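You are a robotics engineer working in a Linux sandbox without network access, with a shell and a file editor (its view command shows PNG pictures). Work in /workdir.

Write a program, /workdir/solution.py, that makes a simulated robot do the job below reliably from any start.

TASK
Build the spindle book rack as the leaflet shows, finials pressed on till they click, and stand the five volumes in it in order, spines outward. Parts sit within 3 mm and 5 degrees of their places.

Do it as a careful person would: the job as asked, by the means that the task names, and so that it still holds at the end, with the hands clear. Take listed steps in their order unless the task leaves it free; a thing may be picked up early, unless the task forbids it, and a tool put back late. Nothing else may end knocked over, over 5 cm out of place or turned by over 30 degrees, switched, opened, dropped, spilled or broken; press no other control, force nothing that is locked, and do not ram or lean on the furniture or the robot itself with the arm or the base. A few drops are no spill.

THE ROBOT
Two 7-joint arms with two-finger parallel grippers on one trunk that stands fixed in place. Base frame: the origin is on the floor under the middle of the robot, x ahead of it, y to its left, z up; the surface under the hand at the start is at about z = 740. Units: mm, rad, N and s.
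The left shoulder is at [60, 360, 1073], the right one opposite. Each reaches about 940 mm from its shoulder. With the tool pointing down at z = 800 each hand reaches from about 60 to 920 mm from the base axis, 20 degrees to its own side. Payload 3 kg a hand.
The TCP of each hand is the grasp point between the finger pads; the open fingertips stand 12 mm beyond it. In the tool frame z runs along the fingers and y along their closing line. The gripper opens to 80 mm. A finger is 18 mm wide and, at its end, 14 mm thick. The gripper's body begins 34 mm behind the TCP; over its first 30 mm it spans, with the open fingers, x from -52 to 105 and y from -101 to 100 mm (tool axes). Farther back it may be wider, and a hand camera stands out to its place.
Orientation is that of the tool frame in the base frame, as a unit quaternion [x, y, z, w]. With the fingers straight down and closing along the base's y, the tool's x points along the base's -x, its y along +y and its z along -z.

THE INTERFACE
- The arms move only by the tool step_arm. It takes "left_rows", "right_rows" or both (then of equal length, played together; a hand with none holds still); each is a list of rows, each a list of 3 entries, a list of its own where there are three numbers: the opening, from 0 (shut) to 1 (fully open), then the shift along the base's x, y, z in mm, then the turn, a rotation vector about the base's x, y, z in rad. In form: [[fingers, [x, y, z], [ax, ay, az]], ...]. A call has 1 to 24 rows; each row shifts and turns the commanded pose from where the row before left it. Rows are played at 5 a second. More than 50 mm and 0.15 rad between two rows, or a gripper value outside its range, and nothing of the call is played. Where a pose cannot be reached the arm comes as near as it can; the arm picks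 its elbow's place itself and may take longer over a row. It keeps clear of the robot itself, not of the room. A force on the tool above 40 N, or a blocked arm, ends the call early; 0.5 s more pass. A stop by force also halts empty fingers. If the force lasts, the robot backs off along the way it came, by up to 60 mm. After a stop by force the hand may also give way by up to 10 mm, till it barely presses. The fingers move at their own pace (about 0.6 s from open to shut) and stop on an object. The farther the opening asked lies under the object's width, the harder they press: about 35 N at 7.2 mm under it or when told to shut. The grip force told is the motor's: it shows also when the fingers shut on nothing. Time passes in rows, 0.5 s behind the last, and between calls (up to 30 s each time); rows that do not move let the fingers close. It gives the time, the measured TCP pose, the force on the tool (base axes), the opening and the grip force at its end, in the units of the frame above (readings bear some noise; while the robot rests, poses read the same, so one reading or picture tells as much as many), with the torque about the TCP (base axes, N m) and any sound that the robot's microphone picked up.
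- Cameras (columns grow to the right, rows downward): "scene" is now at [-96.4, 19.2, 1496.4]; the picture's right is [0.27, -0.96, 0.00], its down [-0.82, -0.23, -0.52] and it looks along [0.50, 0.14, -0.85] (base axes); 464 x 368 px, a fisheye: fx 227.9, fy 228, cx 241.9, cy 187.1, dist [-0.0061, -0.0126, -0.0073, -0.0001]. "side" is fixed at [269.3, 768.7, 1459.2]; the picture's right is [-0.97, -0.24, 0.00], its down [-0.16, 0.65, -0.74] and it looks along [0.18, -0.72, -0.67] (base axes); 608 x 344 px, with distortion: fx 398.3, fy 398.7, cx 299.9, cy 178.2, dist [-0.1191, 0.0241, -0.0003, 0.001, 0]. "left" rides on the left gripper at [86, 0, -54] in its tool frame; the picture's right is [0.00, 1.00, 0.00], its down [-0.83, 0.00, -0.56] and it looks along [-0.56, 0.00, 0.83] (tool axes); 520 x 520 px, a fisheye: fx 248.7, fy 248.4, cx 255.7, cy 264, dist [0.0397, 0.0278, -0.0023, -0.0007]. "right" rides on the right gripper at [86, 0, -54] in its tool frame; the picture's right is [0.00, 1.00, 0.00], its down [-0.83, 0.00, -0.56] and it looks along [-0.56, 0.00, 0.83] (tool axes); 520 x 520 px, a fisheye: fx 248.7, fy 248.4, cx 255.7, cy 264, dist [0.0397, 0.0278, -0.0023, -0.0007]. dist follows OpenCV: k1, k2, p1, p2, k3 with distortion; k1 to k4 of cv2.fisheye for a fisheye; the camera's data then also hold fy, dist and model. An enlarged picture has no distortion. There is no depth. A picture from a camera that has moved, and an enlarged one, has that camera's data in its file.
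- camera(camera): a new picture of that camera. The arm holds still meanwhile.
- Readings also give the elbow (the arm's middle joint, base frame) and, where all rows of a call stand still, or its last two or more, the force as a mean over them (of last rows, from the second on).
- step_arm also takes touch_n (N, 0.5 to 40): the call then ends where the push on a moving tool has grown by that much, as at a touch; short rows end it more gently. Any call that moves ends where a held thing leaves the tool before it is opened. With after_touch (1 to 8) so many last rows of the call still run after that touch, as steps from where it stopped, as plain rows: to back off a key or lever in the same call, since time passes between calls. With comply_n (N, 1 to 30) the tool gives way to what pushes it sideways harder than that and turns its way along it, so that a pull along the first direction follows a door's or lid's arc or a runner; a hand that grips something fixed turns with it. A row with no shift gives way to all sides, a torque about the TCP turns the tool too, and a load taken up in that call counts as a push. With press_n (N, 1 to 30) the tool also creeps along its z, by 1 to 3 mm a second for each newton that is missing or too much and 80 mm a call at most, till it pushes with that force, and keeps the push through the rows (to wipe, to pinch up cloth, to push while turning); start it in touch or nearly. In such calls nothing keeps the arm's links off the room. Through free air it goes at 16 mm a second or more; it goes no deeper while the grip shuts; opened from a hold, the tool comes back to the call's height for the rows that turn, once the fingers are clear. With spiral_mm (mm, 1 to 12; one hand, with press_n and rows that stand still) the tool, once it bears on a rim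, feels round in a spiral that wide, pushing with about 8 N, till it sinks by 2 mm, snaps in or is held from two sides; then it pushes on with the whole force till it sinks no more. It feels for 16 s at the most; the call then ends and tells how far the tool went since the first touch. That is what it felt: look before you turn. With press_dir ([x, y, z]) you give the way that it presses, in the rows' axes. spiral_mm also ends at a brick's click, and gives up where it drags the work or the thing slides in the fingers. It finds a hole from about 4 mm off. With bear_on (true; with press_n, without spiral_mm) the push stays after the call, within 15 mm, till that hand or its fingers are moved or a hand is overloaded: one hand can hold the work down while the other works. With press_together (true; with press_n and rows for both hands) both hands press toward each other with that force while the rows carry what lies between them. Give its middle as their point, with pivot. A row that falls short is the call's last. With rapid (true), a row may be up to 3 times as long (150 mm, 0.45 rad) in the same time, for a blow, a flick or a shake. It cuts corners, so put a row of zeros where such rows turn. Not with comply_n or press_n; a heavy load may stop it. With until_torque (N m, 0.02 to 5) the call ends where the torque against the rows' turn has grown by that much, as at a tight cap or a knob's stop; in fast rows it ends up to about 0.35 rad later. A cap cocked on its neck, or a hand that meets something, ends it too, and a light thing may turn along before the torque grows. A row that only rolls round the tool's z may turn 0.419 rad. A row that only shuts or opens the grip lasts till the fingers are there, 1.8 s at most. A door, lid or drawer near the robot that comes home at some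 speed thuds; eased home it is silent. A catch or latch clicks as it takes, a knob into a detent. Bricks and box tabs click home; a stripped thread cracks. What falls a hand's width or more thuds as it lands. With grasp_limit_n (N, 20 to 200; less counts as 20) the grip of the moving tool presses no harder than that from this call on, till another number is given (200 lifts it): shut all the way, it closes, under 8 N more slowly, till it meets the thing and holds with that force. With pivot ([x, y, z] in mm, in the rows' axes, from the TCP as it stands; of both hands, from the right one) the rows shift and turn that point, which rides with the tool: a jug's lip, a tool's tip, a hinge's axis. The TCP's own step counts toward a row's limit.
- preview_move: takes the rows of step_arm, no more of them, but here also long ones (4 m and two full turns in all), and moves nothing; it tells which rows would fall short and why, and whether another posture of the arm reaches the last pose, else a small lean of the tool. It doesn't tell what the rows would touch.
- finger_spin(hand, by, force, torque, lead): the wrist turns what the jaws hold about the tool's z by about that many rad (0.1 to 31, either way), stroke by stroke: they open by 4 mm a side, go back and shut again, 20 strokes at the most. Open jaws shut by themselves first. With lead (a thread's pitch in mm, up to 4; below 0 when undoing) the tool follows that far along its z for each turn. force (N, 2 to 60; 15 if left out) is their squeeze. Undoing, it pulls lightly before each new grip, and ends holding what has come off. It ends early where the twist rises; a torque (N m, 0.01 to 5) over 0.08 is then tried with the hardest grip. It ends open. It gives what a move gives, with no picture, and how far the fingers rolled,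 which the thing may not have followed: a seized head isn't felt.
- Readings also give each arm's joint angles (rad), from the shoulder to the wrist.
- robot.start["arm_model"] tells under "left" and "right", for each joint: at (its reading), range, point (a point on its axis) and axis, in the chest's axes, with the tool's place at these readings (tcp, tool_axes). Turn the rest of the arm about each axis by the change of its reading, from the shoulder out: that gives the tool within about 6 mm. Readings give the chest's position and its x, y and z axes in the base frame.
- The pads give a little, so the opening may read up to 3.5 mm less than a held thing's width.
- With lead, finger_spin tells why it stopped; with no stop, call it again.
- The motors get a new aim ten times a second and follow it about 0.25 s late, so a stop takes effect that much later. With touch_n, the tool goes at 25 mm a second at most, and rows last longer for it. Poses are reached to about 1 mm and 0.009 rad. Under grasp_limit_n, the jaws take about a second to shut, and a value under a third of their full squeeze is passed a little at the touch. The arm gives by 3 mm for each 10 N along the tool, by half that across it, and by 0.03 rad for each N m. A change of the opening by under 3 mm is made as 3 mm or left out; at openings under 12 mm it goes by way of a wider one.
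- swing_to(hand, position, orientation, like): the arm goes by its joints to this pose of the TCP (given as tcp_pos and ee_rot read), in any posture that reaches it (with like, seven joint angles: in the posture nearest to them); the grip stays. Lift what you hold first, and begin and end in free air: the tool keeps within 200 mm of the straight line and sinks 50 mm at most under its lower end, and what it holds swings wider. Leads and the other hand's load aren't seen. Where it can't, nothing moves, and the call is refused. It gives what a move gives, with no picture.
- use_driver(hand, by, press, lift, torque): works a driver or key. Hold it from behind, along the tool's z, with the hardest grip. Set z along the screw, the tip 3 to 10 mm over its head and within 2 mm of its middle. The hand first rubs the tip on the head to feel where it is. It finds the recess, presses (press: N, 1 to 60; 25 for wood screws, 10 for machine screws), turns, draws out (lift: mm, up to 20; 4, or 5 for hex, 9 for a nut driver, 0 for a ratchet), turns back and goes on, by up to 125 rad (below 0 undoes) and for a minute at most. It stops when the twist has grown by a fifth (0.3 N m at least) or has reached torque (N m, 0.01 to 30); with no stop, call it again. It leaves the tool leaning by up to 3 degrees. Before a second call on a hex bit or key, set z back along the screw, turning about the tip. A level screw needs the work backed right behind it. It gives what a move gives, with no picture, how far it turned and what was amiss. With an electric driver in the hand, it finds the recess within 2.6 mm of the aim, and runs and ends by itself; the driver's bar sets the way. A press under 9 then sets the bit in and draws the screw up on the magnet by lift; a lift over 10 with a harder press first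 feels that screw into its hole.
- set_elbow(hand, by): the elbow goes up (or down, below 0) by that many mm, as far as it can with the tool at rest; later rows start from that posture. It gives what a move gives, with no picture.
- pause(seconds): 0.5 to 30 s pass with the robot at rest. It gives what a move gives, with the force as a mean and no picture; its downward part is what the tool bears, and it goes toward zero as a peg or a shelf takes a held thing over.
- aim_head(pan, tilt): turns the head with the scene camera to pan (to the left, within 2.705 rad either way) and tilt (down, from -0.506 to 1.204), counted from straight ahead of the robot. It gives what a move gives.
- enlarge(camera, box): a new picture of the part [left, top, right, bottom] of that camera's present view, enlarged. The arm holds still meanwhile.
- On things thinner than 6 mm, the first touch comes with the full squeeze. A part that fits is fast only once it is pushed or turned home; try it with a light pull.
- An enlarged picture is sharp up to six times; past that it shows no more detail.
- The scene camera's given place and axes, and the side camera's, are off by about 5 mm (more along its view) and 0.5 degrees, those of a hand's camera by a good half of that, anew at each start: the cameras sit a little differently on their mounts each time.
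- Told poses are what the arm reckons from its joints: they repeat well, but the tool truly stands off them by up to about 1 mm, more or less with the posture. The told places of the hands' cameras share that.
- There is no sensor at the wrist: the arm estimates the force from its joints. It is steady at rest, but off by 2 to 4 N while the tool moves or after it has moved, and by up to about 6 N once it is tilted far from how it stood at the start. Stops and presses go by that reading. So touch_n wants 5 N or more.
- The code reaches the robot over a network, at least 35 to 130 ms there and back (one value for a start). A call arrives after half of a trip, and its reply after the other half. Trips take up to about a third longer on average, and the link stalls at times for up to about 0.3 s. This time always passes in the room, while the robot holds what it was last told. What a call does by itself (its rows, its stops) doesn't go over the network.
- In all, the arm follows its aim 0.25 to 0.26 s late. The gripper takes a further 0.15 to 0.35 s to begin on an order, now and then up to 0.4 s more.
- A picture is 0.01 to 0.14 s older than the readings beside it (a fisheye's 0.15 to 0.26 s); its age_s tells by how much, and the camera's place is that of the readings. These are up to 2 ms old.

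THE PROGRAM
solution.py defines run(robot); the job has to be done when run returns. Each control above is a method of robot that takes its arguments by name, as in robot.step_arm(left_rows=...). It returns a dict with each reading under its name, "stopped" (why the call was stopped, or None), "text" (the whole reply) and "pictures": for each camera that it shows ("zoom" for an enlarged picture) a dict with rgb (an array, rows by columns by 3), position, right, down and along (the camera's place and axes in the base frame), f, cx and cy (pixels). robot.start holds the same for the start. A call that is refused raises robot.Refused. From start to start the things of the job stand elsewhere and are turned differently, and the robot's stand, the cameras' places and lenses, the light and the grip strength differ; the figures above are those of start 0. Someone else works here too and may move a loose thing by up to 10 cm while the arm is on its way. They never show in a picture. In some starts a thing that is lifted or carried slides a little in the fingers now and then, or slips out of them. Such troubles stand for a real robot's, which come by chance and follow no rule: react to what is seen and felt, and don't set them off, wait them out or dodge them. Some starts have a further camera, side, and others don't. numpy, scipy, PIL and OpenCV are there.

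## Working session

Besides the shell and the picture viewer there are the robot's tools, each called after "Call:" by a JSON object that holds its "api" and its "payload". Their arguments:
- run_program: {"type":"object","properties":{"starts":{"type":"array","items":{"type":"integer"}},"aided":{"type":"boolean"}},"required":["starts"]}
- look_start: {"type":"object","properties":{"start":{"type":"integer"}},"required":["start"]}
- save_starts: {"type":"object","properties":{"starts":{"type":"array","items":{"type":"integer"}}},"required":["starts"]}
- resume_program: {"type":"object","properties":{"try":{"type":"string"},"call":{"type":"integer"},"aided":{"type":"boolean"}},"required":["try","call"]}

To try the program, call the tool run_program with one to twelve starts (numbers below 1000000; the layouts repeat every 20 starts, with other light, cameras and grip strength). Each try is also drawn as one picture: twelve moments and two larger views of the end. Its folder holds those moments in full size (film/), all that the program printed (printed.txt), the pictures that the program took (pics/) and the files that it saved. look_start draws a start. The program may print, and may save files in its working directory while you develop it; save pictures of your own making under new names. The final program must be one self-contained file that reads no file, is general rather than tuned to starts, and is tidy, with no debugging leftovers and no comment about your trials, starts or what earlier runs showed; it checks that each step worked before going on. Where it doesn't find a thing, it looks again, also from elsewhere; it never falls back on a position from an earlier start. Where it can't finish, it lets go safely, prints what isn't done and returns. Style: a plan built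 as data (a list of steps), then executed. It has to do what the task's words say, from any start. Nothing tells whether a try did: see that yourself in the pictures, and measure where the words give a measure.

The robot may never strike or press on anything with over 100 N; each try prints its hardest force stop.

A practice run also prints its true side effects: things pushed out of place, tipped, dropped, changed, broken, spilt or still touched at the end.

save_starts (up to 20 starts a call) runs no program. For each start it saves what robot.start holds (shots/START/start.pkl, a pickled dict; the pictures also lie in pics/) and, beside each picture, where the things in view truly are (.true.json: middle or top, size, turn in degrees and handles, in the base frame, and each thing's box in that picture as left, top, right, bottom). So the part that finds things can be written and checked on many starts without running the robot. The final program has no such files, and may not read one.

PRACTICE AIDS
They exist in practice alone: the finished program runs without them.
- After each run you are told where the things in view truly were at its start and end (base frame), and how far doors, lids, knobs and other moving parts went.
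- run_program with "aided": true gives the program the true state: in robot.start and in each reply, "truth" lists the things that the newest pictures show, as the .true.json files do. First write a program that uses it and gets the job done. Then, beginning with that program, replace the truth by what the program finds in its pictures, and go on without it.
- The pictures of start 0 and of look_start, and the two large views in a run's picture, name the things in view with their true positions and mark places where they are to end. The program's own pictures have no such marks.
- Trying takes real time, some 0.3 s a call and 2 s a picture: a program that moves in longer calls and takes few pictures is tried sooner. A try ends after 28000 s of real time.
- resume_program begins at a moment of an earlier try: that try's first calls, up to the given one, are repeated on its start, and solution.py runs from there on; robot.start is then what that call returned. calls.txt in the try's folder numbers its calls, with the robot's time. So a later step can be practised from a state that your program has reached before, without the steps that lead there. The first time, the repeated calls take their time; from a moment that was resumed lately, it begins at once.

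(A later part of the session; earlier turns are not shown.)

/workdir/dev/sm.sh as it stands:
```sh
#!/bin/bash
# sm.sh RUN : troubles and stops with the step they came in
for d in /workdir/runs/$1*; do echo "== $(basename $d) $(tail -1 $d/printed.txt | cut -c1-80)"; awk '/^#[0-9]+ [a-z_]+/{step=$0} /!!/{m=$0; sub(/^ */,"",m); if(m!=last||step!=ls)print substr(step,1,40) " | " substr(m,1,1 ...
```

Call:
{"api": "run_program", "payload": {"starts": [300,301,303,304,305,307,308,310,313,315,317,319], "aided": true}}

```text
start 300: the program ran to its end; ended at 1183 s after 728 calls; force stops 0; side effects: none; picture: runs/056_start300/film.png
truly, at the start (base frame, mm): rack base middle [518.0, 125.0, 757.0], turned -90.0 degrees; spindle middle [580.0, -64.0, 796.0], turned 1.0 degrees; spindle middle [581.0, -114.0, 796.0], turned 1.0 degrees; spindle middle [581.0, -164.0, 796.0], turned 1.0 degrees; spindle middle [582.0, -214.0, 796.0], turned 1.0 degrees; long rail middle [361.0, 132.0, 747.0], turned -78.0 degrees; short rail middle [299.0, 255.0, 747.0], turned 1.0 degrees; short rail middle [337.0, -110.0, 747.0], turned 163.0 degrees; divider middle [478.0, -110.0, 784.0], turned -90.0 degrees; divider middle [478.0, -158.0, 784.0], turned -90.0 degrees; divider middle [478.0, -206.0, 784.0], turned -90.0 degrees; divider middle [478.0, -254.0, 784.0], turned -90.0 degrees; red volume middle [553.0, 432.0, 817.0], turned -95.0 degrees; blue volume middle [409.0, 346.0, 817.0], turned -95.0 degrees; yellow volume middle [547.0, 366.0, 817.0], turned -95.0 degrees; green volume middle [541.0, 300.0, 817.0], turned -95.0 degrees
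truly, at the end (base frame, mm): rack base middle [500.0, 125.0, 757.0], turned -90.0 degrees; spindle middle [556.0, 227.0, 808.0], turned -45.0 degrees; spindle middle [444.0, 23.0, 808.0], turned 15.0 degrees; spindle middle [443.0, 227.0, 808.0], turned 45.0 degrees; spindle middle [556.0, 23.0, 808.0], turned 12.0 degrees; long rail middle [543.0, 43.0, 781.0], turned -142.0 degrees; short rail middle [299.0, 255.0, 747.0], turned 1.0 degrees; short rail middle [337.0, -110.0, 747.0], turned 163.0 degrees; divider middle [492.0, 184.0, 796.0], turned -90.0 degrees; divider middle [492.0, 66.0, 796.0], turned 90.0 degrees; divider middle [492.0, 145.0, 796.0], turned -90.0 degrees; divider middle [492.0, 105.0, 796.0], turned -90.0 degrees; red volume middle [553.0, 432.0, 817.0], turned -95.0 degrees; blue volume middle [409.0, 346.0, 817.0], turned -95.0 degrees; yellow volume middle [547.0, 366.0, 817.0], turned -95.0 degrees; green volume middle [541.0, 300.0, 817.0], turned -95.0 degrees
back rail <run_path>.Trouble: the long rail cannot be got at
off: back rail:[82.0, -13.0, -58.0]t0 left rail:[-28.5, -201.0, -92.0]t0 right rail:[133.5, -163.0, -92.0]t0 volume 1:[-228.6, 61.0, -28.0]t0 7 clicks 0 332 MB

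start 301: the program ran to its end; ended at 2182 s after 1638 calls; force stops 0; side effects: rack divider1 on the floor; picture: runs/056_start301/film.png
truly, at the start (base frame, mm): rack base middle [510.0, 18.0, 757.0], turned 86.0 degrees; spindle middle [595.0, -164.0, 796.0], turned -4.0 degrees; spindle middle [592.0, -214.0, 796.0], turned -4.0 degrees; spindle middle [588.0, -264.0, 796.0], turned -4.0 degrees; spindle middle [585.0, -314.0, 796.0], turned -4.0 degrees; long rail middle [352.0, 43.0, 747.0], turned -87.0 degrees; short rail middle [288.0, -11.0, 747.0], turned -14.0 degrees; short rail middle [322.0, -290.0, 747.0], turned 176.0 degrees; divider middle [485.0, -163.0, 784.0], turned -90.0 degrees; divider middle [485.0, -211.0, 784.0], turned -90.0 degrees; divider middle [485.0, -259.0, 784.0], turned -90.0 degrees; divider middle [485.0, -307.0, 784.0], turned -90.0 degrees; red volume middle [553.0, 338.0, 817.0], turned -98.0 degrees; blue volume middle [405.0, 259.0, 817.0], turned -98.0 degrees; yellow volume middle [544.0, 273.0, 817.0], turned -98.0 degrees; green volume middle [535.0, 207.0, 817.0], turned -98.0 degrees
truly, at the end (base frame, mm): rack base middle [510.0, 18.0, 757.0], turned 86.0 degrees; spindle middle [595.0, -164.0, 796.0], turned -4.0 degrees; spindle middle [592.0, -214.0, 796.0], turned -4.0 degrees; spindle middle [588.0, -264.0, 796.0], turned -4.0 degrees; spindle middle [585.0, -314.0, 796.0], turned -4.0 degrees; long rail middle [351.0, 43.0, 747.0], turned -87.0 degrees; short rail middle [290.0, -11.0, 747.0], turned -12.0 degrees; short rail middle [322.0, -290.0, 747.0], turned 176.0 degrees; divider middle [514.0, -41.0, 796.0], turned -93.0 degrees; divider middle [140.0, 325.0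, 6.0], turned -163.0 degrees; divider middle [517.0, -2.0, 796.0], turned -94.0 degrees; divider middle [519.0, 37.0, 796.0], turned -94.0 degrees; red volume middle [553.0, 338.0, 817.0], turned -98.0 degrees; blue volume middle [405.0, 259.0, 817.0], turned -98.0 degrees; yellow volume middle [544.0, 273.0, 817.0], turned -98.0 degrees; green volume middle [535.0, 207.0, 817.0], turned -98.0 degrees
divider 4 <run_path>.Trouble: no divider is to be seen
off: divider 4:[-39.2, 0.3, 0.0]t0 back left spindle:[-74.1, -153.5, -12.0]t0 back right spindle:[-277.1, -153.5, -12.0]t0 front left spindle:[-74.1, -41.5, -12.0]t0 12 clicks 0 320 MB

start 303: the program ran to its end; ended at 2455 s after 1622 calls; force stops 0; side effects: none; picture: runs/056_start303/film.png
truly, at the start (base frame, mm): rack base middle [562.0, 72.0, 757.0], turned -93.0 degrees; spindle middle [635.0, -91.0, 796.0], turned 0.0 degrees; spindle middle [635.0, -141.0, 796.0], turned 0.0 degrees; spindle middle [636.0, -191.0, 796.0], turned 0.0 degrees; spindle middle [636.0, -241.0, 796.0], turned 0.0 degrees; long rail middle [385.0, 73.0, 747.0], turned 89.0 degrees; short rail middle [357.0, -124.0, 747.0], turned 149.0 degrees; short rail middle [391.0, -313.0, 747.0], turned -140.0 degrees; divider middle [522.0, -107.0, 784.0], turned -89.0 degrees; divider middle [522.0, -155.0, 784.0], turned -89.0 degrees; divider middle [523.0, -203.0, 784.0], turned -89.0 degrees; divider middle [523.0, -251.0, 784.0], turned -89.0 degrees; red volume middle [606.0, 397.0, 817.0], turned -95.0 degrees; blue volume middle [461.0, 312.0, 817.0], turned -95.0 degrees; yellow volume middle [600.0, 332.0, 817.0], turned -95.0 degrees; green volume middle [594.0, 266.0, 817.0], turned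 -95.0 degrees
truly, at the end (base frame, mm): rack base middle [551.0, 73.0, 757.0], turned -93.0 degrees; spindle middle [612.0, 173.0, 808.0], turned -36.0 degrees; spindle middle [500.0, 177.0, 808.0], turned 12.0 degrees; spindle middle [491.0, -26.0, 808.0], turned -49.0 degrees; spindle middle [603.0, -31.0, 808.0], turned 9.0 degrees; long rail middle [598.0, 72.0, 783.0], turned 87.0 degrees; short rail middle [357.0, -124.0, 747.0], turned 149.0 degrees; short rail middle [391.0, -313.0, 747.0], turned -140.0 degrees; divider middle [540.0, 15.0, 796.0], turned -92.0 degrees; divider middle [542.0, 54.0, 796.0], turned -93.0 degrees; divider middle [544.0, 93.0, 796.0], turned -93.0 degrees; divider middle [546.0, 132.0, 796.0], turned -93.0 degrees; red volume middle [606.0, 397.0, 817.0], turned -95.0 degrees; blue volume middle [461.0, 312.0, 817.0], turned -95.0 degrees; yellow volume middle [600.0, 332.0, 817.0], turned -95.0 degrees; green volume middle [594.0, 266.0, 817.0], turned -95.0 degrees
back rail <run_path>.Trouble: the long rail cannot be got at
off: back rail:[-1.5, -9.0, -56.0]t90 left rail:[308.4, -183.4, -92.0]t0 right rail:[105.4, -183.4, -92.0]t0 volume 1:[-248.0, 46.0, -28.0]t0 7 clicks 0 321 MB

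start 304: the program ran to its end; ended at 2238 s after 1440 calls; force stops 0; side effects: none; picture: runs/056_start304/film.png
truly, at the start (base frame, mm): rack base middle [531.0, 10.0, 757.0], turned -86.0 degrees; spindle middle [597.0, -169.0, 796.0], turned -6.0 degrees; spindle middle [592.0, -219.0, 796.0], turned -6.0 degrees; spindle middle [587.0, -268.0, 796.0], turned -6.0 degrees; spindle middle [582.0, -318.0, 796.0], turned -6.0 degrees; long rail middle [408.0, 46.0, 747.0], turned -85.0 degrees; short rail middle [321.0, 140.0, 747.0], turned 169.0 degrees; short rail middle [302.0, -346.0, 747.0], turned -7.0 degrees; divider middle [459.0, -204.0, 784.0], turned -90.0 degrees; divider middle [459.0, -252.0, 784.0], turned -90.0 degrees; divider middle [459.0, -300.0, 784.0], turned -90.0 degrees; divider middle [459.0, -348.0, 784.0], turned -90.0 degrees; red volume middle [557.0, 336.0, 817.0], turned -89.0 degrees; blue volume middle [424.0, 234.0, 817.0], turned -89.0 degrees; yellow volume middle [559.0, 270.0, 817.0], turned -89.0 degrees; green volume middle [561.0, 204.0, 817.0], turned -89.0 degrees
truly, at the end (base frame, mm): rack base middle [495.0, 8.0, 757.0], turned -86.0 degrees; spindle middle [446.0, -98.0, 808.0], turned 34.0 degrees; spindle middle [433.0, 106.0, 808.0], turned 35.0 degrees; spindle middle [558.0, -90.0, 808.0], turned 18.0 degrees; spindle middle [544.0, 113.0, 808.0], turned 34.0 degrees; long rail middle [551.0, 11.0, 839.0], turned -86.0 degrees; short rail middle [489.0, 110.0, 839.0], turned -86.0 degrees; short rail middle [502.0, -94.0, 839.0], turned -86.0 degrees; divider middle [483.0, 67.0, 796.0], turned -86.0 degrees; divider middle [486.0, 27.0, 796.0], turned -86.0 degrees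; divider middle [488.0, -12.0, 796.0], turned -86.0 degrees; divider middle [491.0, -52.0, 796.0], turned -86.0 degrees; red volume middle [482.0, 86.0, 845.0], turned -86.0 degrees; blue volume middle [484.0, 47.0, 845.0], turned -86.0 degrees; yellow volume middle [487.0, 7.0, 845.0], turned -86.0 degrees; green volume middle [490.0, -32.0, 845.0], turned -86.0 degrees
off: 0 clicks 4 354 MB

start 305: the program ran to its end; ended at 2742 s after 1836 calls; force stops 0; side effects: none; picture: runs/056_start305/film.png
truly, at the start (base frame, mm): rack base middle [717.0, 52.0, 757.0], turned -90.0 degrees; spindle middle [795.0, -110.0, 796.0], turned 0.0 degrees; spindle middle [795.0, -160.0, 796.0], turned 0.0 degrees; spindle middle [795.0, -210.0, 796.0], turned 0.0 degrees; spindle middle [795.0, -260.0, 796.0], turned 0.0 degrees; long rail middle [591.0, 9.0, 747.0], turned -91.0 degrees; short rail middle [486.0, 97.0, 747.0], turned -4.0 degrees; short rail middle [526.0, -152.0, 747.0], turned 93.0 degrees; divider middle [684.0, -135.0, 784.0], turned -91.0 degrees; divider middle [684.0, -183.0, 784.0], turned -91.0 degrees; divider middle [683.0, -231.0, 784.0], turned -91.0 degrees; divider middle [682.0, -279.0, 784.0], turned -91.0 degrees; red volume middle [763.0, 381.0, 817.0], turned -90.0 degrees; blue volume middle [627.0, 282.0, 817.0], turned -90.0 degrees; yellow volume middle [763.0, 315.0, 817.0], turned -90.0 degrees; green volume middle [763.0, 249.0, 817.0], turned -90.0 degrees
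truly, at the end (base frame, mm): rack base middle [697.0, 53.0, 757.0], turned -90.0 degrees; spindle middle [641.0, 155.0, 808.0], turned 15.0 degrees; spindle middle [641.0, -49.0, 808.0], turned -109.0 degrees; spindle middle [753.0, -49.0, 808.0], turned 15.0 degrees; spindle middle [753.0, 155.0, 808.0], turned 30.0 degrees; long rail middle [753.0, 52.0, 839.0], turned -90.0 degrees; short rail middle [697.0, -50.0, 839.0], turned -90.0 degrees; short rail middle [698.0, 155.0, 839.0], turned -90.0 degrees; divider middle [688.0, -7.0, 796.0], turned -90.0 degrees; divider middle [689.0, 33.0, 796.0], turned -90.0 degrees; divider middle [689.0, 72.0, 796.0], turned -90.0 degrees; divider middle [689.0, 112.0, 796.0], turned -90.0 degrees; red volume middle [689.0, 133.0, 845.0], turned -90.0 degrees; blue volume middle [689.0, 93.0, 845.0], turned -90.0 degrees; yellow volume middle [689.0, 52.0, 845.0], turned -90.0 degrees; green volume middle [689.0, 13.0, 845.0], turned -90.0 degrees
off: 0 clicks 4 315 MB

start 307: the program ran to its end; ended at 2181 s after 1431 calls; force stops 0; side effects: none; picture: runs/056_start307/film.png
truly, at the start (base frame, mm): rack base middle [516.0, 64.0, 757.0], turned -91.0 degrees; spindle middle [592.0, -97.0, 796.0], turned 0.0 degrees; spindle middle [593.0, -147.0, 796.0], turned 0.0 degrees; spindle middle [593.0, -197.0, 796.0], turned 0.0 degrees; spindle middle [593.0, -247.0, 796.0], turned 0.0 degrees; long rail middle [376.0, 34.0, 747.0], turned -89.0 degrees; short rail middle [330.0, 152.0, 747.0], turned 0.0 degrees; short rail middle [551.0, -326.0, 747.0], turned -81.0 degrees; divider middle [480.0, -101.0, 784.0], turned -90.0 degrees; divider middle [480.0, -149.0, 784.0],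 turned -90.0 degrees; divider middle [480.0, -197.0, 784.0], turned -90.0 degrees; divider middle [480.0, -245.0, 784.0], turned -90.0 degrees; red volume middle [549.0, 393.0, 817.0], turned -92.0 degrees; blue volume middle [410.0, 298.0, 817.0], turned -92.0 degrees; yellow volume middle [547.0, 327.0, 817.0], turned -92.0 degrees; green volume middle [545.0, 261.0, 817.0], turned -92.0 degrees
truly, at the end (base frame, mm): rack base middle [495.0, 65.0, 757.0], turned -91.0 degrees; spindle middle [437.0, -36.0, 808.0], turned 30.0 degrees; spindle middle [441.0, 167.0, 808.0], turned 45.0 degrees; spindle middle [549.0, -39.0, 808.0], turned 14.0 degrees; spindle middle [553.0, 166.0, 808.0], turned 44.0 degrees; long rail middle [551.0, 63.0, 839.0], turned -91.0 degrees; short rail middle [497.0, 167.0, 839.0], turned -91.0 degrees; short rail middle [493.0, -38.0, 839.0], turned -91.0 degrees; divider middle [488.0, 124.0, 796.0], turned -91.0 degrees; divider middle [487.0, 85.0, 796.0], turned -91.0 degrees; divider middle [486.0, 5.0, 796.0], turned -91.0 degrees; divider middle [486.0, 45.0, 796.0], turned -91.0 degrees; red volume middle [487.0, 142.0, 845.0], turned -91.0 degrees; blue volume middle [488.0, 106.0, 845.0], turned -91.0 degrees; yellow volume middle [487.0, 64.0, 845.0], turned -91.0 degrees; green volume middle [486.0, 27.0, 845.0], turned -91.0 degrees
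off: 0 clicks 4 547 MB

start 308: the program ran to its end; ended at 2833 s after 2103 calls; force stops 0; side effects: none; picture: runs/056_start308/film.png
truly, at the start (base frame, mm): rack base middle [720.0, 34.0, 757.0], turned -93.0 degrees; spindle middle [777.0, -172.0, 796.0], turned 0.0 degrees; spindle middle [777.0, -222.0, 796.0], turned 0.0 degrees; spindle middle [777.0, -272.0, 796.0], turned 0.0 degrees; spindle middle [777.0, -322.0, 796.0], turned 0.0 degrees; long rail middle [590.0, 50.0, 747.0], turned -84.0 degrees; short rail middle [522.0, 94.0, 747.0], turned 12.0 degrees; short rail middle [510.0, -310.0, 747.0], turned -8.0 degrees; divider middle [654.0, -151.0, 784.0], turned -87.0 degrees; divider middle [656.0, -199.0, 784.0], turned -87.0 degrees; divider middle [658.0, -247.0, 784.0], turned -87.0 degrees; divider middle [661.0, -295.0, 784.0], turned -87.0 degrees; red volume middle [750.0, 340.0, 817.0], turned -92.0 degrees; blue volume middle [611.0, 244.0, 817.0], turned -92.0 degrees; yellow volume middle [748.0, 274.0, 817.0], turned -92.0 degrees; green volume middle [747.0, 208.0, 817.0], turned -92.0 degrees
truly, at the end (base frame, mm): rack base middle [691.0, 36.0, 757.0], turned -93.0 degrees; spindle middle [630.0, -63.0, 808.0], turned 13.0 degrees; spindle middle [641.0, 140.0, 808.0], turned 46.0 degrees; spindle middle [742.0, -69.0, 808.0], turned 27.0 degrees; spindle middle [753.0, 134.0, 808.0], turned 62.0 degrees; long rail middle [748.0, 32.0, 839.0], turned -93.0 degrees; short rail middle [685.0, -66.0, 839.0], turned -93.0 degrees; short rail middle [697.0, 137.0, 839.0], turned -93.0 degrees; divider middle [680.0, -23.0, 796.0], turned 87.0 degrees; divider middle [687.0, 95.0, 796.0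], turned -93.0 degrees; divider middle [682.0, 16.0, 796.0], turned -93.0 degrees; divider middle [685.0, 56.0, 796.0], turned -93.0 degrees; red volume middle [524.0, 48.0, 752.0], turned -12.0 degrees; blue volume middle [611.0, 244.0, 817.0], turned -92.0 degrees; yellow volume middle [748.0, 274.0, 817.0], turned -92.0 degrees; green volume middle [747.0, 208.0, 817.0], turned -92.0 degrees
volume 1 <run_path>.Trouble: no red volume is to be seen
off: volume 1:[75.2, -159.4, -93.0]t90 volume 2:[-164.3, -82.8, -28.0]t0 volume 3:[-240.7, 52.5, -28.0]t0 volume 4:[-213.9, 54.9, -28.0]t0 4 clicks 4 323 MB

start 310: the program ran to its end; ended at 1168 s after 802 calls; force stops 0; side effects: none; picture: runs/056_start310/film.png
truly, at the start (base frame, mm): rack base middle [675.0, 58.0, 757.0], turned -94.0 degrees; spindle middle [795.0, -110.0, 796.0], turned 0.0 degrees; spindle middle [795.0, -160.0, 796.0], turned 0.0 degrees; spindle middle [795.0, -210.0, 796.0], turned 0.0 degrees; spindle middle [795.0, -260.0, 796.0], turned 0.0 degrees; long rail middle [477.0, 43.0, 747.0], turned -99.0 degrees; short rail middle [546.0, 137.0, 747.0], turned 12.0 degrees; short rail middle [554.0, -26.0, 747.0], turned 5.0 degrees; divider middle [685.0, -113.0, 784.0], turned -90.0 degrees; divider middle [685.0, -161.0, 784.0], turned -90.0 degrees; divider middle [685.0, -209.0, 784.0], turned -90.0 degrees; divider middle [685.0, -257.0, 784.0], turned -90.0 degrees; red volume middle [763.0, 381.0, 817.0], turned -90.0 degrees; blue volume middle [627.0, 282.0, 817.0], turned -90.0 degrees; yellow volume middle [763.0, 315.0, 817.0], turned -90.0 degrees; green volume middle [763.0, 249.0, 817.0], turned -90.0 degrees
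truly, at the end (base frame, mm): rack base middle [675.0, 58.0, 757.0], turned -94.0 degrees; spindle middle [612.0, -40.0, 808.0], turned 11.0 degrees; spindle middle [627.0, 164.0, 808.0], turned 26.0 degrees; spindle middle [724.0, -48.0, 808.0], turned 11.0 degrees; spindle middle [739.0, 155.0, 808.0], turned 27.0 degrees; long rail middle [731.0, 54.0, 839.0], turned -94.0 degrees; short rail middle [667.0, -44.0, 839.0], turned -95.0 degrees; short rail middle [683.0, 160.0, 839.0], turned -94.0 degrees; divider middle [663.0, -1.0, 796.0], turned -94.0 degrees; divider middle [666.0, 39.0, 796.0], turned -94.0 degrees; divider middle [668.0, 78.0, 796.0], turned -94.0 degrees; divider middle [672.0, 118.0, 796.0], turned -94.0 degrees; red volume middle [763.0, 381.0, 817.0], turned -90.0 degrees; blue volume middle [627.0, 282.0, 817.0], turned -90.0 degrees; yellow volume middle [763.0, 315.0, 817.0], turned -90.0 degrees; green volume middle [763.0, 249.0, 817.0], turned -90.0 degrees
back left finial <run_path>.Trouble: the finial cannot be got at
off: volume 1:[-250.0, 73.3, -28.0]t0 volume 2:[-180.9, -55.5, -28.0]t0 volume 3:[-262.5, 77.9, -28.0]t0 volume 4:[-235.9, 82.5, -28.0]t0 4 clicks 0 318 MB

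start 313: the program ran to its end; ended at 2740 s after 2032 calls; force stops 0; side effects: none; picture: runs/056_start313/film.png
truly, at the start (base frame, mm): rack base middle [577.0, 110.0, 757.0], turned -90.0 degrees; spindle middle [637.0, -81.0, 796.0], turned -4.0 degrees; spindle middle [634.0, -131.0, 796.0], turned -4.0 degrees; spindle middle [630.0, -181.0, 796.0], turned -4.0 degrees; spindle middle [627.0, -231.0, 796.0], turned -4.0 degrees; long rail middle [308.0, 47.0, 747.0], turned -90.0 degrees; short rail middle [435.0, 163.0, 747.0], turned -7.0 degrees; short rail middle [414.0, 28.0, 747.0], turned -116.0 degrees; divider middle [524.0, -73.0, 784.0], turned -90.0 degrees; divider middle [524.0, -121.0, 784.0], turned -90.0 degrees; divider middle [524.0, -169.0, 784.0], turned -90.0 degrees; divider middle [524.0, -217.0, 784.0], turned -90.0 degrees; red volume middle [613.0, 431.0, 817.0], turned -90.0 degrees; blue volume middle [477.0, 332.0, 817.0], turned -90.0 degrees; yellow volume middle [613.0, 365.0, 817.0], turned -90.0 degrees; green volume middle [613.0, 299.0, 817.0], turned -90.0 degrees
truly, at the end (base frame, mm): rack base middle [549.0, 110.0, 757.0], turned -89.0 degrees; spindle middle [605.0, 212.0, 808.0], turned -57.0 degrees; spindle middle [492.0, 208.0, 808.0], turned 45.0 degrees; spindle middle [495.0, 7.0, 808.0], turned 32.0 degrees; spindle middle [607.0, 8.0, 808.0], turned 12.0 degrees; long rail middle [606.0, 109.0, 839.0], turned -89.0 degrees; short rail middle [551.0, 7.0, 839.0], turned -90.0 degrees; short rail middle [549.0, 209.0, 839.0], turned -87.0 degrees; divider middle [541.0, 168.0, 796.0], turned -89.0 degrees; divider middle [542.0, 51.0, 796.0], turned -89.0 degrees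; divider middle [541.0, 90.0, 796.0], turned -89.0 degrees; divider middle [541.0, 130.0, 796.0], turned -89.0 degrees; red volume middle [541.0, 186.0, 845.0], turned -88.0 degrees; blue volume middle [496.0, 244.0, 822.0], turned -93.0 degrees; yellow volume middle [613.0, 365.0, 817.0], turned -90.0 degrees; green volume middle [613.0, 299.0, 817.0], turned -90.0 degrees
volume 2 <run_path>.Trouble: no blue volume is to be seen
off: front left spindle:[2.5, 0.7, 0.0]t3 left rail:[2.5, 1.8, 0.0]t2 volume 2:[-95.7, -42.7, -23.0]t21 volume 3:[-253.8, 76.4, -28.0]t0 5 clicks 4 316 MB

start 315: the program ran to its end; ended at 683 s after 451 calls; force stops 0; side effects: none; picture: runs/056_start315/film.png
truly, at the start (base frame, mm): rack base middle [710.0, 170.0, 757.0], turned -90.0 degrees; spindle middle [798.0, 4.0, 796.0], turned -2.0 degrees; spindle middle [796.0, -46.0, 796.0], turned -2.0 degrees; spindle middle [794.0, -96.0, 796.0], turned -2.0 degrees; spindle middle [792.0, -146.0, 796.0], turned -2.0 degrees; long rail middle [811.0, 188.0, 747.0], turned 90.0 degrees; short rail middle [523.0, 296.0, 747.0], turned 13.0 degrees; short rail middle [640.0, -266.0, 747.0], turned -155.0 degrees; divider middle [694.0, 7.0, 784.0], turned -89.0 degrees; divider middle [694.0, -41.0, 784.0], turned -89.0 degrees; divider middle [695.0, -89.0, 784.0], turned -89.0 degrees; divider middle [695.0, -137.0, 784.0], turned -89.0 degrees; red volume middle [763.0, 481.0, 817.0], turned -90.0 degrees; blue volume middle [627.0, 382.0, 817.0], turned -90.0 degrees; yellow volume middle [763.0, 415.0, 817.0], turned -90.0 degrees; green volume middle [763.0, 349.0, 817.0], turned -90.0 degrees
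truly, at the end (base frame, mm): rack base middle [697.0, 170.0, 757.0], turned -90.0 degrees; spindle middle [753.0, 272.0, 808.0], turned 75.0 degrees; spindle middle [641.0, 68.0, 808.0], turned 0.0 degrees; spindle middle [641.0, 272.0, 808.0], turned 30.0 degrees; spindle middle [753.0, 69.0, 808.0], turned 15.0 degrees; long rail middle [811.0, 188.0, 747.0], turned 90.0 degrees; short rail middle [523.0, 296.0, 747.0], turned 13.0 degrees; short rail middle [640.0, -266.0, 747.0], turned -155.0 degrees; divider middle [688.0, 229.0, 796.0], turned -90.0 degrees; divider middle [689.0, 190.0, 796.0], turned -90.0 degrees; divider middle [689.0, 151.0, 796.0], turned -90.0 degrees; divider middle [690.0, 111.0, 796.0], turned -90.0 degrees; red volume middle [763.0, 481.0, 817.0], turned -90.0 degrees; blue volume middle [627.0, 382.0, 817.0], turned -90.0 degrees; yellow volume middle [763.0, 415.0, 817.0], turned -90.0 degrees; green volume middle [763.0, 349.0, 817.0], turned -90.0 degrees
back rail <run_path>.Trouble: the long rail cannot be got at
off: back rail:[-18.0, 58.0, -92.0]t0 left rail:[-24.5, -174.0, -92.0]t0 right rail:[-227.5, -174.0, -92.0]t0 volume 1:[-232.6, 74.0, -28.0]t0 7 clicks 0 308 MB

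start 317: the program ran to its end; ended at 1841 s after 1220 calls; force stops 0; side effects: none; picture: runs/056_start317/film.png
truly, at the start (base frame, mm): rack base middle [679.0, 63.0, 757.0], turned -90.0 degrees; spindle middle [711.0, -122.0, 796.0], turned -3.0 degrees; spindle middle [708.0, -172.0, 796.0], turned -3.0 degrees; spindle middle [706.0, -222.0, 796.0], turned -3.0 degrees; spindle middle [703.0, -272.0, 796.0], turned -3.0 degrees; long rail middle [539.0, 77.0, 747.0], turned -84.0 degrees; short rail middle [433.0, 140.0, 747.0], turned 8.0 degrees; short rail middle [460.0, -79.0, 747.0], turned 153.0 degrees; divider middle [573.0, -114.0, 784.0], turned -79.0 degrees; divider middle [582.0, -161.0, 784.0], turned -79.0 degrees; divider middle [591.0, -209.0, 784.0], turned -79.0 degrees; divider middle [600.0, -256.0, 784.0], turned -79.0 degrees; red volume middle [713.0, 381.0, 817.0], turned -90.0 degrees; blue volume middle [577.0, 282.0, 817.0], turned -90.0 degrees; yellow volume middle [713.0, 315.0, 817.0], turned -90.0 degrees; green volume middle [713.0, 249.0, 817.0], turned -90.0 degrees
truly, at the end (base frame, mm): rack base middle [640.0, 65.0, 757.0], turned -89.0 degrees; spindle middle [695.0, 167.0, 808.0], turned 76.0 degrees; spindle middle [585.0, -38.0, 808.0], turned 15.0 degrees; spindle middle [583.0, 166.0, 808.0], turned 31.0 degrees; spindle middle [697.0, -37.0, 808.0], turned 13.0 degrees; long rail middle [696.0, 66.0, 839.0], turned -89.0 degrees; short rail middle [641.0, -37.0, 839.0], turned -89.0 degrees; short rail middle [639.0, 167.0, 839.0], turned -89.0 degrees; divider middle [633.0, 5.0, 796.0], turned -89.0 degrees; divider middle [632.0, 45.0, 796.0], turned -89.0 degrees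; divider middle [632.0, 84.0, 796.0], turned -89.0 degrees; divider middle [631.0, 124.0, 796.0], turned -89.0 degrees; red volume middle [631.0, 143.0, 845.0], turned -89.0 degrees; blue volume middle [634.0, 105.0, 845.0], turned -89.0 degrees; yellow volume middle [632.0, 65.0, 845.0], turned -90.0 degrees; green volume middle [632.0, 26.0, 845.0], turned -89.0 degrees
off: volume 2:[-0.9, 2.7, 0.0]t0 1 clicks 4 325 MB

start 319: the program ran to its end; ended at 1156 s after 785 calls; force stops 0; side effects: none; picture: runs/056_start319/film.png
truly, at the start (base frame, mm): rack base middle [507.0, 35.0, 757.0], turned -91.0 degrees; spindle middle [595.0, -160.0, 796.0], turned 0.0 degrees; spindle middle [595.0, -210.0, 796.0], turned 0.0 degrees; spindle middle [595.0, -260.0, 796.0], turned 0.0 degrees; spindle middle [595.0, -310.0, 796.0], turned 0.0 degrees; long rail middle [391.0, 30.0, 747.0], turned -87.0 degrees; short rail middle [342.0, 86.0, 747.0], turned -6.0 degrees; short rail middle [302.0, -255.0, 747.0], turned -149.0 degrees; divider middle [454.0, -146.0, 784.0], turned -74.0 degrees; divider middle [467.0, -193.0, 784.0], turned -74.0 degrees; divider middle [480.0, -239.0, 784.0], turned -74.0 degrees; divider middle [493.0, -285.0, 784.0], turned -74.0 degrees; red volume middle [563.0, 331.0, 817.0], turned -90.0 degrees; blue volume middle [427.0, 232.0, 817.0], turned -90.0 degrees; yellow volume middle [563.0, 265.0, 817.0], turned -90.0 degrees; green volume middle [563.0, 199.0, 817.0], turned -90.0 degrees
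truly, at the end (base frame, mm): rack base middle [496.0, 35.0, 757.0], turned -91.0 degrees; spindle middle [553.0, 137.0, 808.0], turned -76.0 degrees; spindle middle [439.0, -66.0, 808.0], turned 161.0 degrees; spindle middle [441.0, 138.0, 808.0], turned 52.0 degrees; spindle middle [551.0, -67.0, 808.0], turned 29.0 degrees; long rail middle [552.0, 35.0, 839.0], turned -91.0 degrees; short rail middle [342.0, 86.0, 747.0], turned -6.0 degrees; short rail middle [490.0, 119.0, 781.0], turned -91.0 degrees; divider middle [488.0, 56.0, 796.0], turned -90.0 degrees; divider middle [487.0, -24.0, 796.0], turned -91.0 degrees; divider middle [488.0, 95.0, 796.0], turned 89.0 degrees; divider middle [488.0, 16.0, 796.0], turned -91.0 degrees; red volume middle [563.0, 331.0, 817.0], turned -90.0 degrees; blue volume middle [427.0, 232.0, 817.0], turned -90.0 degrees; yellow volume middle [563.0, 265.0, 817.0], turned -90.0 degrees; green volume middle [563.0, 199.0, 817.0], turned -90.0 degrees
left rail <run_path>.Trouble: the short rail cannot be got at
off: left rail:[17.6, -7.4, -58.0]t0 right rail:[-185.4, -7.4, -58.0]t0 volume 1:[-218.7, 69.8, -28.0]t0 volume 2:[-156.6, -64.4, -28.0]t0 6 clicks 0 323 MB
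```

```bash
cd /workdir && ls dev dev/src && wc -l dev/src/* && dev/sm.sh 056 2>&1 | cut -c1-220 | head -150
```

```text
dev:
books.py
build.sh
d.py
dbg.py
dry.py
dry2.sh
ed.py
f.sh
f1.py
f2.py
f3.py
f4.py
fall.py
k.py
lg.sh
loads.py
m.py
py
r.py
rails.py
res.py
resume.py
slips.py
sm.sh
src
stats.py
sv.py
t_collect.py
t_drop.py
t_go.py
t_main.py
t_stress.py
t_survey.py
t_tip.py
t_x.py
tb.py
u.py
w.py
x0.py
x1.py

dev/src:
10_geometry.py
20_shapes.py
25_parts.py
30_view.py
32_fit.py
34_scan.py
40_arm.py
45_hand.py
50_world.py
52_survey.py
55_plan.py
60_job.py
70_run.py
   163 dev/src/10_geometry.py
   139 dev/src/20_shapes.py
   220 dev/src/25_parts.py
    56 dev/src/30_view.py
   122 dev/src/32_fit.py
    57 dev/src/34_scan.py
   106 dev/src/40_arm.py
   162 dev/src/45_hand.py
   114 dev/src/50_world.py
   199 dev/src/52_survey.py
   329 dev/src/55_plan.py
   590 dev/src/60_job.py
    23 dev/src/70_run.py
  2280 total
== 056_start300 off: back rail:[82.0, -13.0, -58.0]t0 left rail:[-28.5, -201.0, -92.0]t0 right r
#221 install divider 2 | !! the divider slipped out of the jaws
#309 install divider 3 | !! the divider slipped out of the jaws
#403 install divider 4 | !! the divider cannot be got at
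#405 install divider 4 | !! the divider cannot be got at
#407 install divider 4 | !! the divider cannot be got at
#409 install divider 4 | !! the divider cannot be got at
#411 install divider 4 | !! the divider cannot be got at
#413 install divider 4 | !! the divider cannot be got at
#660 install back rail | !! the long rail slipped out of the jaws
#711 install back rail | !! the long rail cannot be got at
#713 install back rail | !! the long rail cannot be got at
#715 install back rail | !! the long rail cannot be got at
== 056_start301 off: divider 4:[-39.2, 0.3, 0.0]t0 back left spindle:[-74.1, -153.5, -12.0]t0 ba
#146 install divider 1 | !! the divider slipped out of the jaws
#224 install divider 2 | !! the divider slipped out of the jaws
#438 install divider 4 | !! no divider is to be seen
#546 install divider 4 | !! no divider is to be seen
#688 install divider 4 | !! no divider is to be seen
#831 install divider 4 | !! no divider is to be seen
#949 install divider 4 | !! no divider is to be seen
#1096 install divider 4 | !! no divider is to be seen
#1243 install divider 4 | !! no divider is to be seen
#1367 install divider 4 | !! no divider is to be seen
#1508 install divider 4 | !! no divider is to be seen
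#1637 install divider 4 | !! no divider is to be seen
== 056_start303 off: back rail:[-1.5, -9.0, -56.0]t90 left rail:[308.4, -183.4, -92.0]t0 right r
#106 make_room | !! the rack is not where it was
#236 install divider 3 | !! the divider slipped out of the jaws
#321 install divider 4 | !! the divider slipped out of the jaws
#473 install front left spindle | !! the spindle slipped out of the jaws
#556 install front right spindle | !! the spindle slipped out of the jaws
#671 install back rail | !! the long rail slipped out of the jaws
#758 install back rail | !! no long rail is to be seen
#885 install back rail | !! no long rail is to be seen
#1010 install back rail | !! no long rail is to be seen
#1154 install back rail | !! no long rail is to be seen
#1249 install back rail | !! no long rail is to be seen
#1342 install back rail | !! no long rail is to be seen
== 056_start304 off: 0 clicks 4 354 MB
#362 install back right spindle | !! the spindle slipped out of the jaws
#503 install back rail | !! the long rail slipped out of the jaws
#683 install right rail | !! the short rail slipped out of the jaws
#874 install back right finial | !! the finial is not where it was
#995 install front left finial | !! the finial slipped out of the jaws
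#1130 install front right finial | !! the finial slipped out of the jaws
== 056_start305 off: 0 clicks 4 315 MB
#218 install divider 2 | !! the divider slipped out of the jaws
#440 install front left spindle | !! the spindle slipped out of the jaws
#606 install front right spindle | !! no spindle is to be seen
#659 install front right spindle | !! the spindle is not where it was
#782 install front right spindle | !! no spindle is to be seen
#838 install front right spindle | !! the spindle is not where it was
#897 install front right spindle | !! the spindle is not where it was
#1019 install front right spindle | !! no spindle is to be seen
#1147 install front right spindle | !! no spindle is to be seen
#1204 install front right spindle | !! the spindle is not where it was
#1246 install front right spindle | !! the spindle slipped out of the jaws
== 056_start307 off: 0 clicks 4 547 MB
#219 install divider 2 | !! the divider slipped out of the jaws
#307 install divider 3 | !! the divider slipped out of the jaws
#602 install back rail | !! the long rail slipped out of the jaws
#653 install back rail | !! the long rail is not where it was
#980 install front left finial | !! the left arm does not reach that far
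#1001 install front left finial | !! there is no room for the hand at the front left finial
#1019 install front left finial | !! there is no room for the hand at the front left finial
#1076 install front right finial | !! the finial slipped out of the jaws
== 056_start308 off: volume 1:[75.2, -159.4, -93.0]t90 volume 2:[-164.3, -82.8, -28.0]t0 volume 
#181 install divider 1 | !! the divider slipped out of the jaws
#343 install divider 4 | !! the divider slipped out of the jaws
#621 install left rail | !! the short rail slipped out of the jaws
#753 install right rail | !! the short rail slipped out of the jaws
#899 install back left finial | !! the finial lies otherwise than it did
#1095 install volume 1 | !! the red volume slipped out of the jaws
#1239 install volume 1 | !! no red volume is to be seen
#1375 install volume 1 | !! no red volume is to be seen
#1451 install volume 1 | !! no red volume is to be seen
#1581 install volume 1 | !! no red volume is to be seen
#1711 install volume 1 | !! no red volume is to be seen
#1786 install volume 1 | !! no red volume is to be seen
== 056_start310 off: volume 1:[-250.0, 73.3, -28.0]t0 volume 2:[-180.9, -55.5, -28.0]t0 volume 3
#250 install divider 4 | !! the divider slipped out of the jaws
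#509 install left rail | !! the short rail slipped out of the jaws
#721 install back left finial | !! the finial lies otherwise than it did
#730 install back left finial | !! the finial slipped out of the jaws
#787 install back left finial | !! the finial cannot be got at
#789 install back left finial | !! the finial cannot be got at
#791 install back left finial | !! the finial cannot be got at
#793 install back left finial | !! the finial cannot be got at
#795 install back left finial | !! the finial cannot be got at
#797 install back left finial | !! the finial cannot be got at
#799 install back left finial | !! the finial cannot be got at
#801 install back left finial | !! the finial cannot be got at
== 056_start313 off: front left spindle:[2.5, 0.7, 0.0]t3 left rail:[2.5, 1.8, 0.0]t2 volume 2:[
#325 install back left spindle | !! the spindle slipped out of the jaws
#417 install back right spindle | !! the spindle slipped out of the jaws
#655 install right rail | !! the short rail slipped out of the jaws
#778 install back left finial | !! the finial lies otherwise than it did
#828 install back right finial | !! the left hand finds no free way
#973 install front right finial | !! the finial lies otherwise than it did
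#1057 install volume 2 | !! the blue volume slipped out of the jaws
#1175 install volume 2 | !! no blue volume is to be seen
#1294 install volume 2 | !! no blue volume is to be seen
#1381 install volume 2 | !! no blue volume is to be seen
#1509 install volume 2 | !! no blue volume is to be seen
#1641 install volume 2 | !! no blue volume is to be seen
== 056_start315 off: back rail:[-18.0, 58.0, -92.0]t0 left rail:[-24.5, -174.0, -92.0]t0 right r
#432 install back rail | !! the long rail cannot be got at
#434 install back rail | !! the long rail cannot be got at
#436 install back rail | !! the long rail cannot be got at
#438 install back rail | !! the long rail cannot be got at
#440 install back rail | !! the long rail cannot be got at
#442 install back rail | !! the long rail cannot be got at
#444 install back rail | !! the long rail cannot be got at
#446 install back rail | !! the long rail cannot be got at
#448 install back rail | !! the long rail cannot be got at
#450 install back rail | !! the long rail cannot be got at
== 056_start317 off: volume 2:[-0.9, 2.7, 0.0]t0 1 clicks 4 325 MB
#288 install divider 4 | !! the divider slipped out of the jaws
#627 install back left finial | !! the finial lies otherwise than it did
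#636 install back left finial | !! the finial slipped out of the jaws
#838 install front right finial | !! the finial cannot be got at
#841 install front right finial | !! the finial cannot be got at
#843 install front right finial | !! the finial cannot be got at
#845 install front right finial | !! the finial cannot be got at
#847 install front right finial | !! the finial cannot be got at
#849 install front right finial | !! the finial cannot be got at
#851 install front right finial | !! the finial cannot be got at
#981 install volume 2 | !! the blue volume slipped out of the jaws
#1101 install volume 4 | !! the green volume slipped out of the jaws
== 056_start319 off: left rail:[17.6, -7.4, -58.0]t0 right rail:[-185.4, -7.4, -58.0]t0 volume 1
#252 install divider 3 | !! the divider slipped out of the jaws
#331 install divider 4 | !! the divider slipped out of the jaws
#504 install front right spindle | !! the spindle slipped out of the jaws
#700 install left rail | !! the short rail slipped out of the jaws
#751 install left rail | !! the short rail cannot be got at
#770 install left rail | !! the short rail cannot be got at
#772 install left rail | !! the short rail cannot be got at
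#774 install left rail | !! the short rail cannot be got at
#776 install left rail | !! the short rail cannot be got at
#778 install left rail | !! the short rail cannot be got at
#780 install left rail | !! the short rail cannot be got at
#782 install left rail | !! the short rail cannot be got at
```

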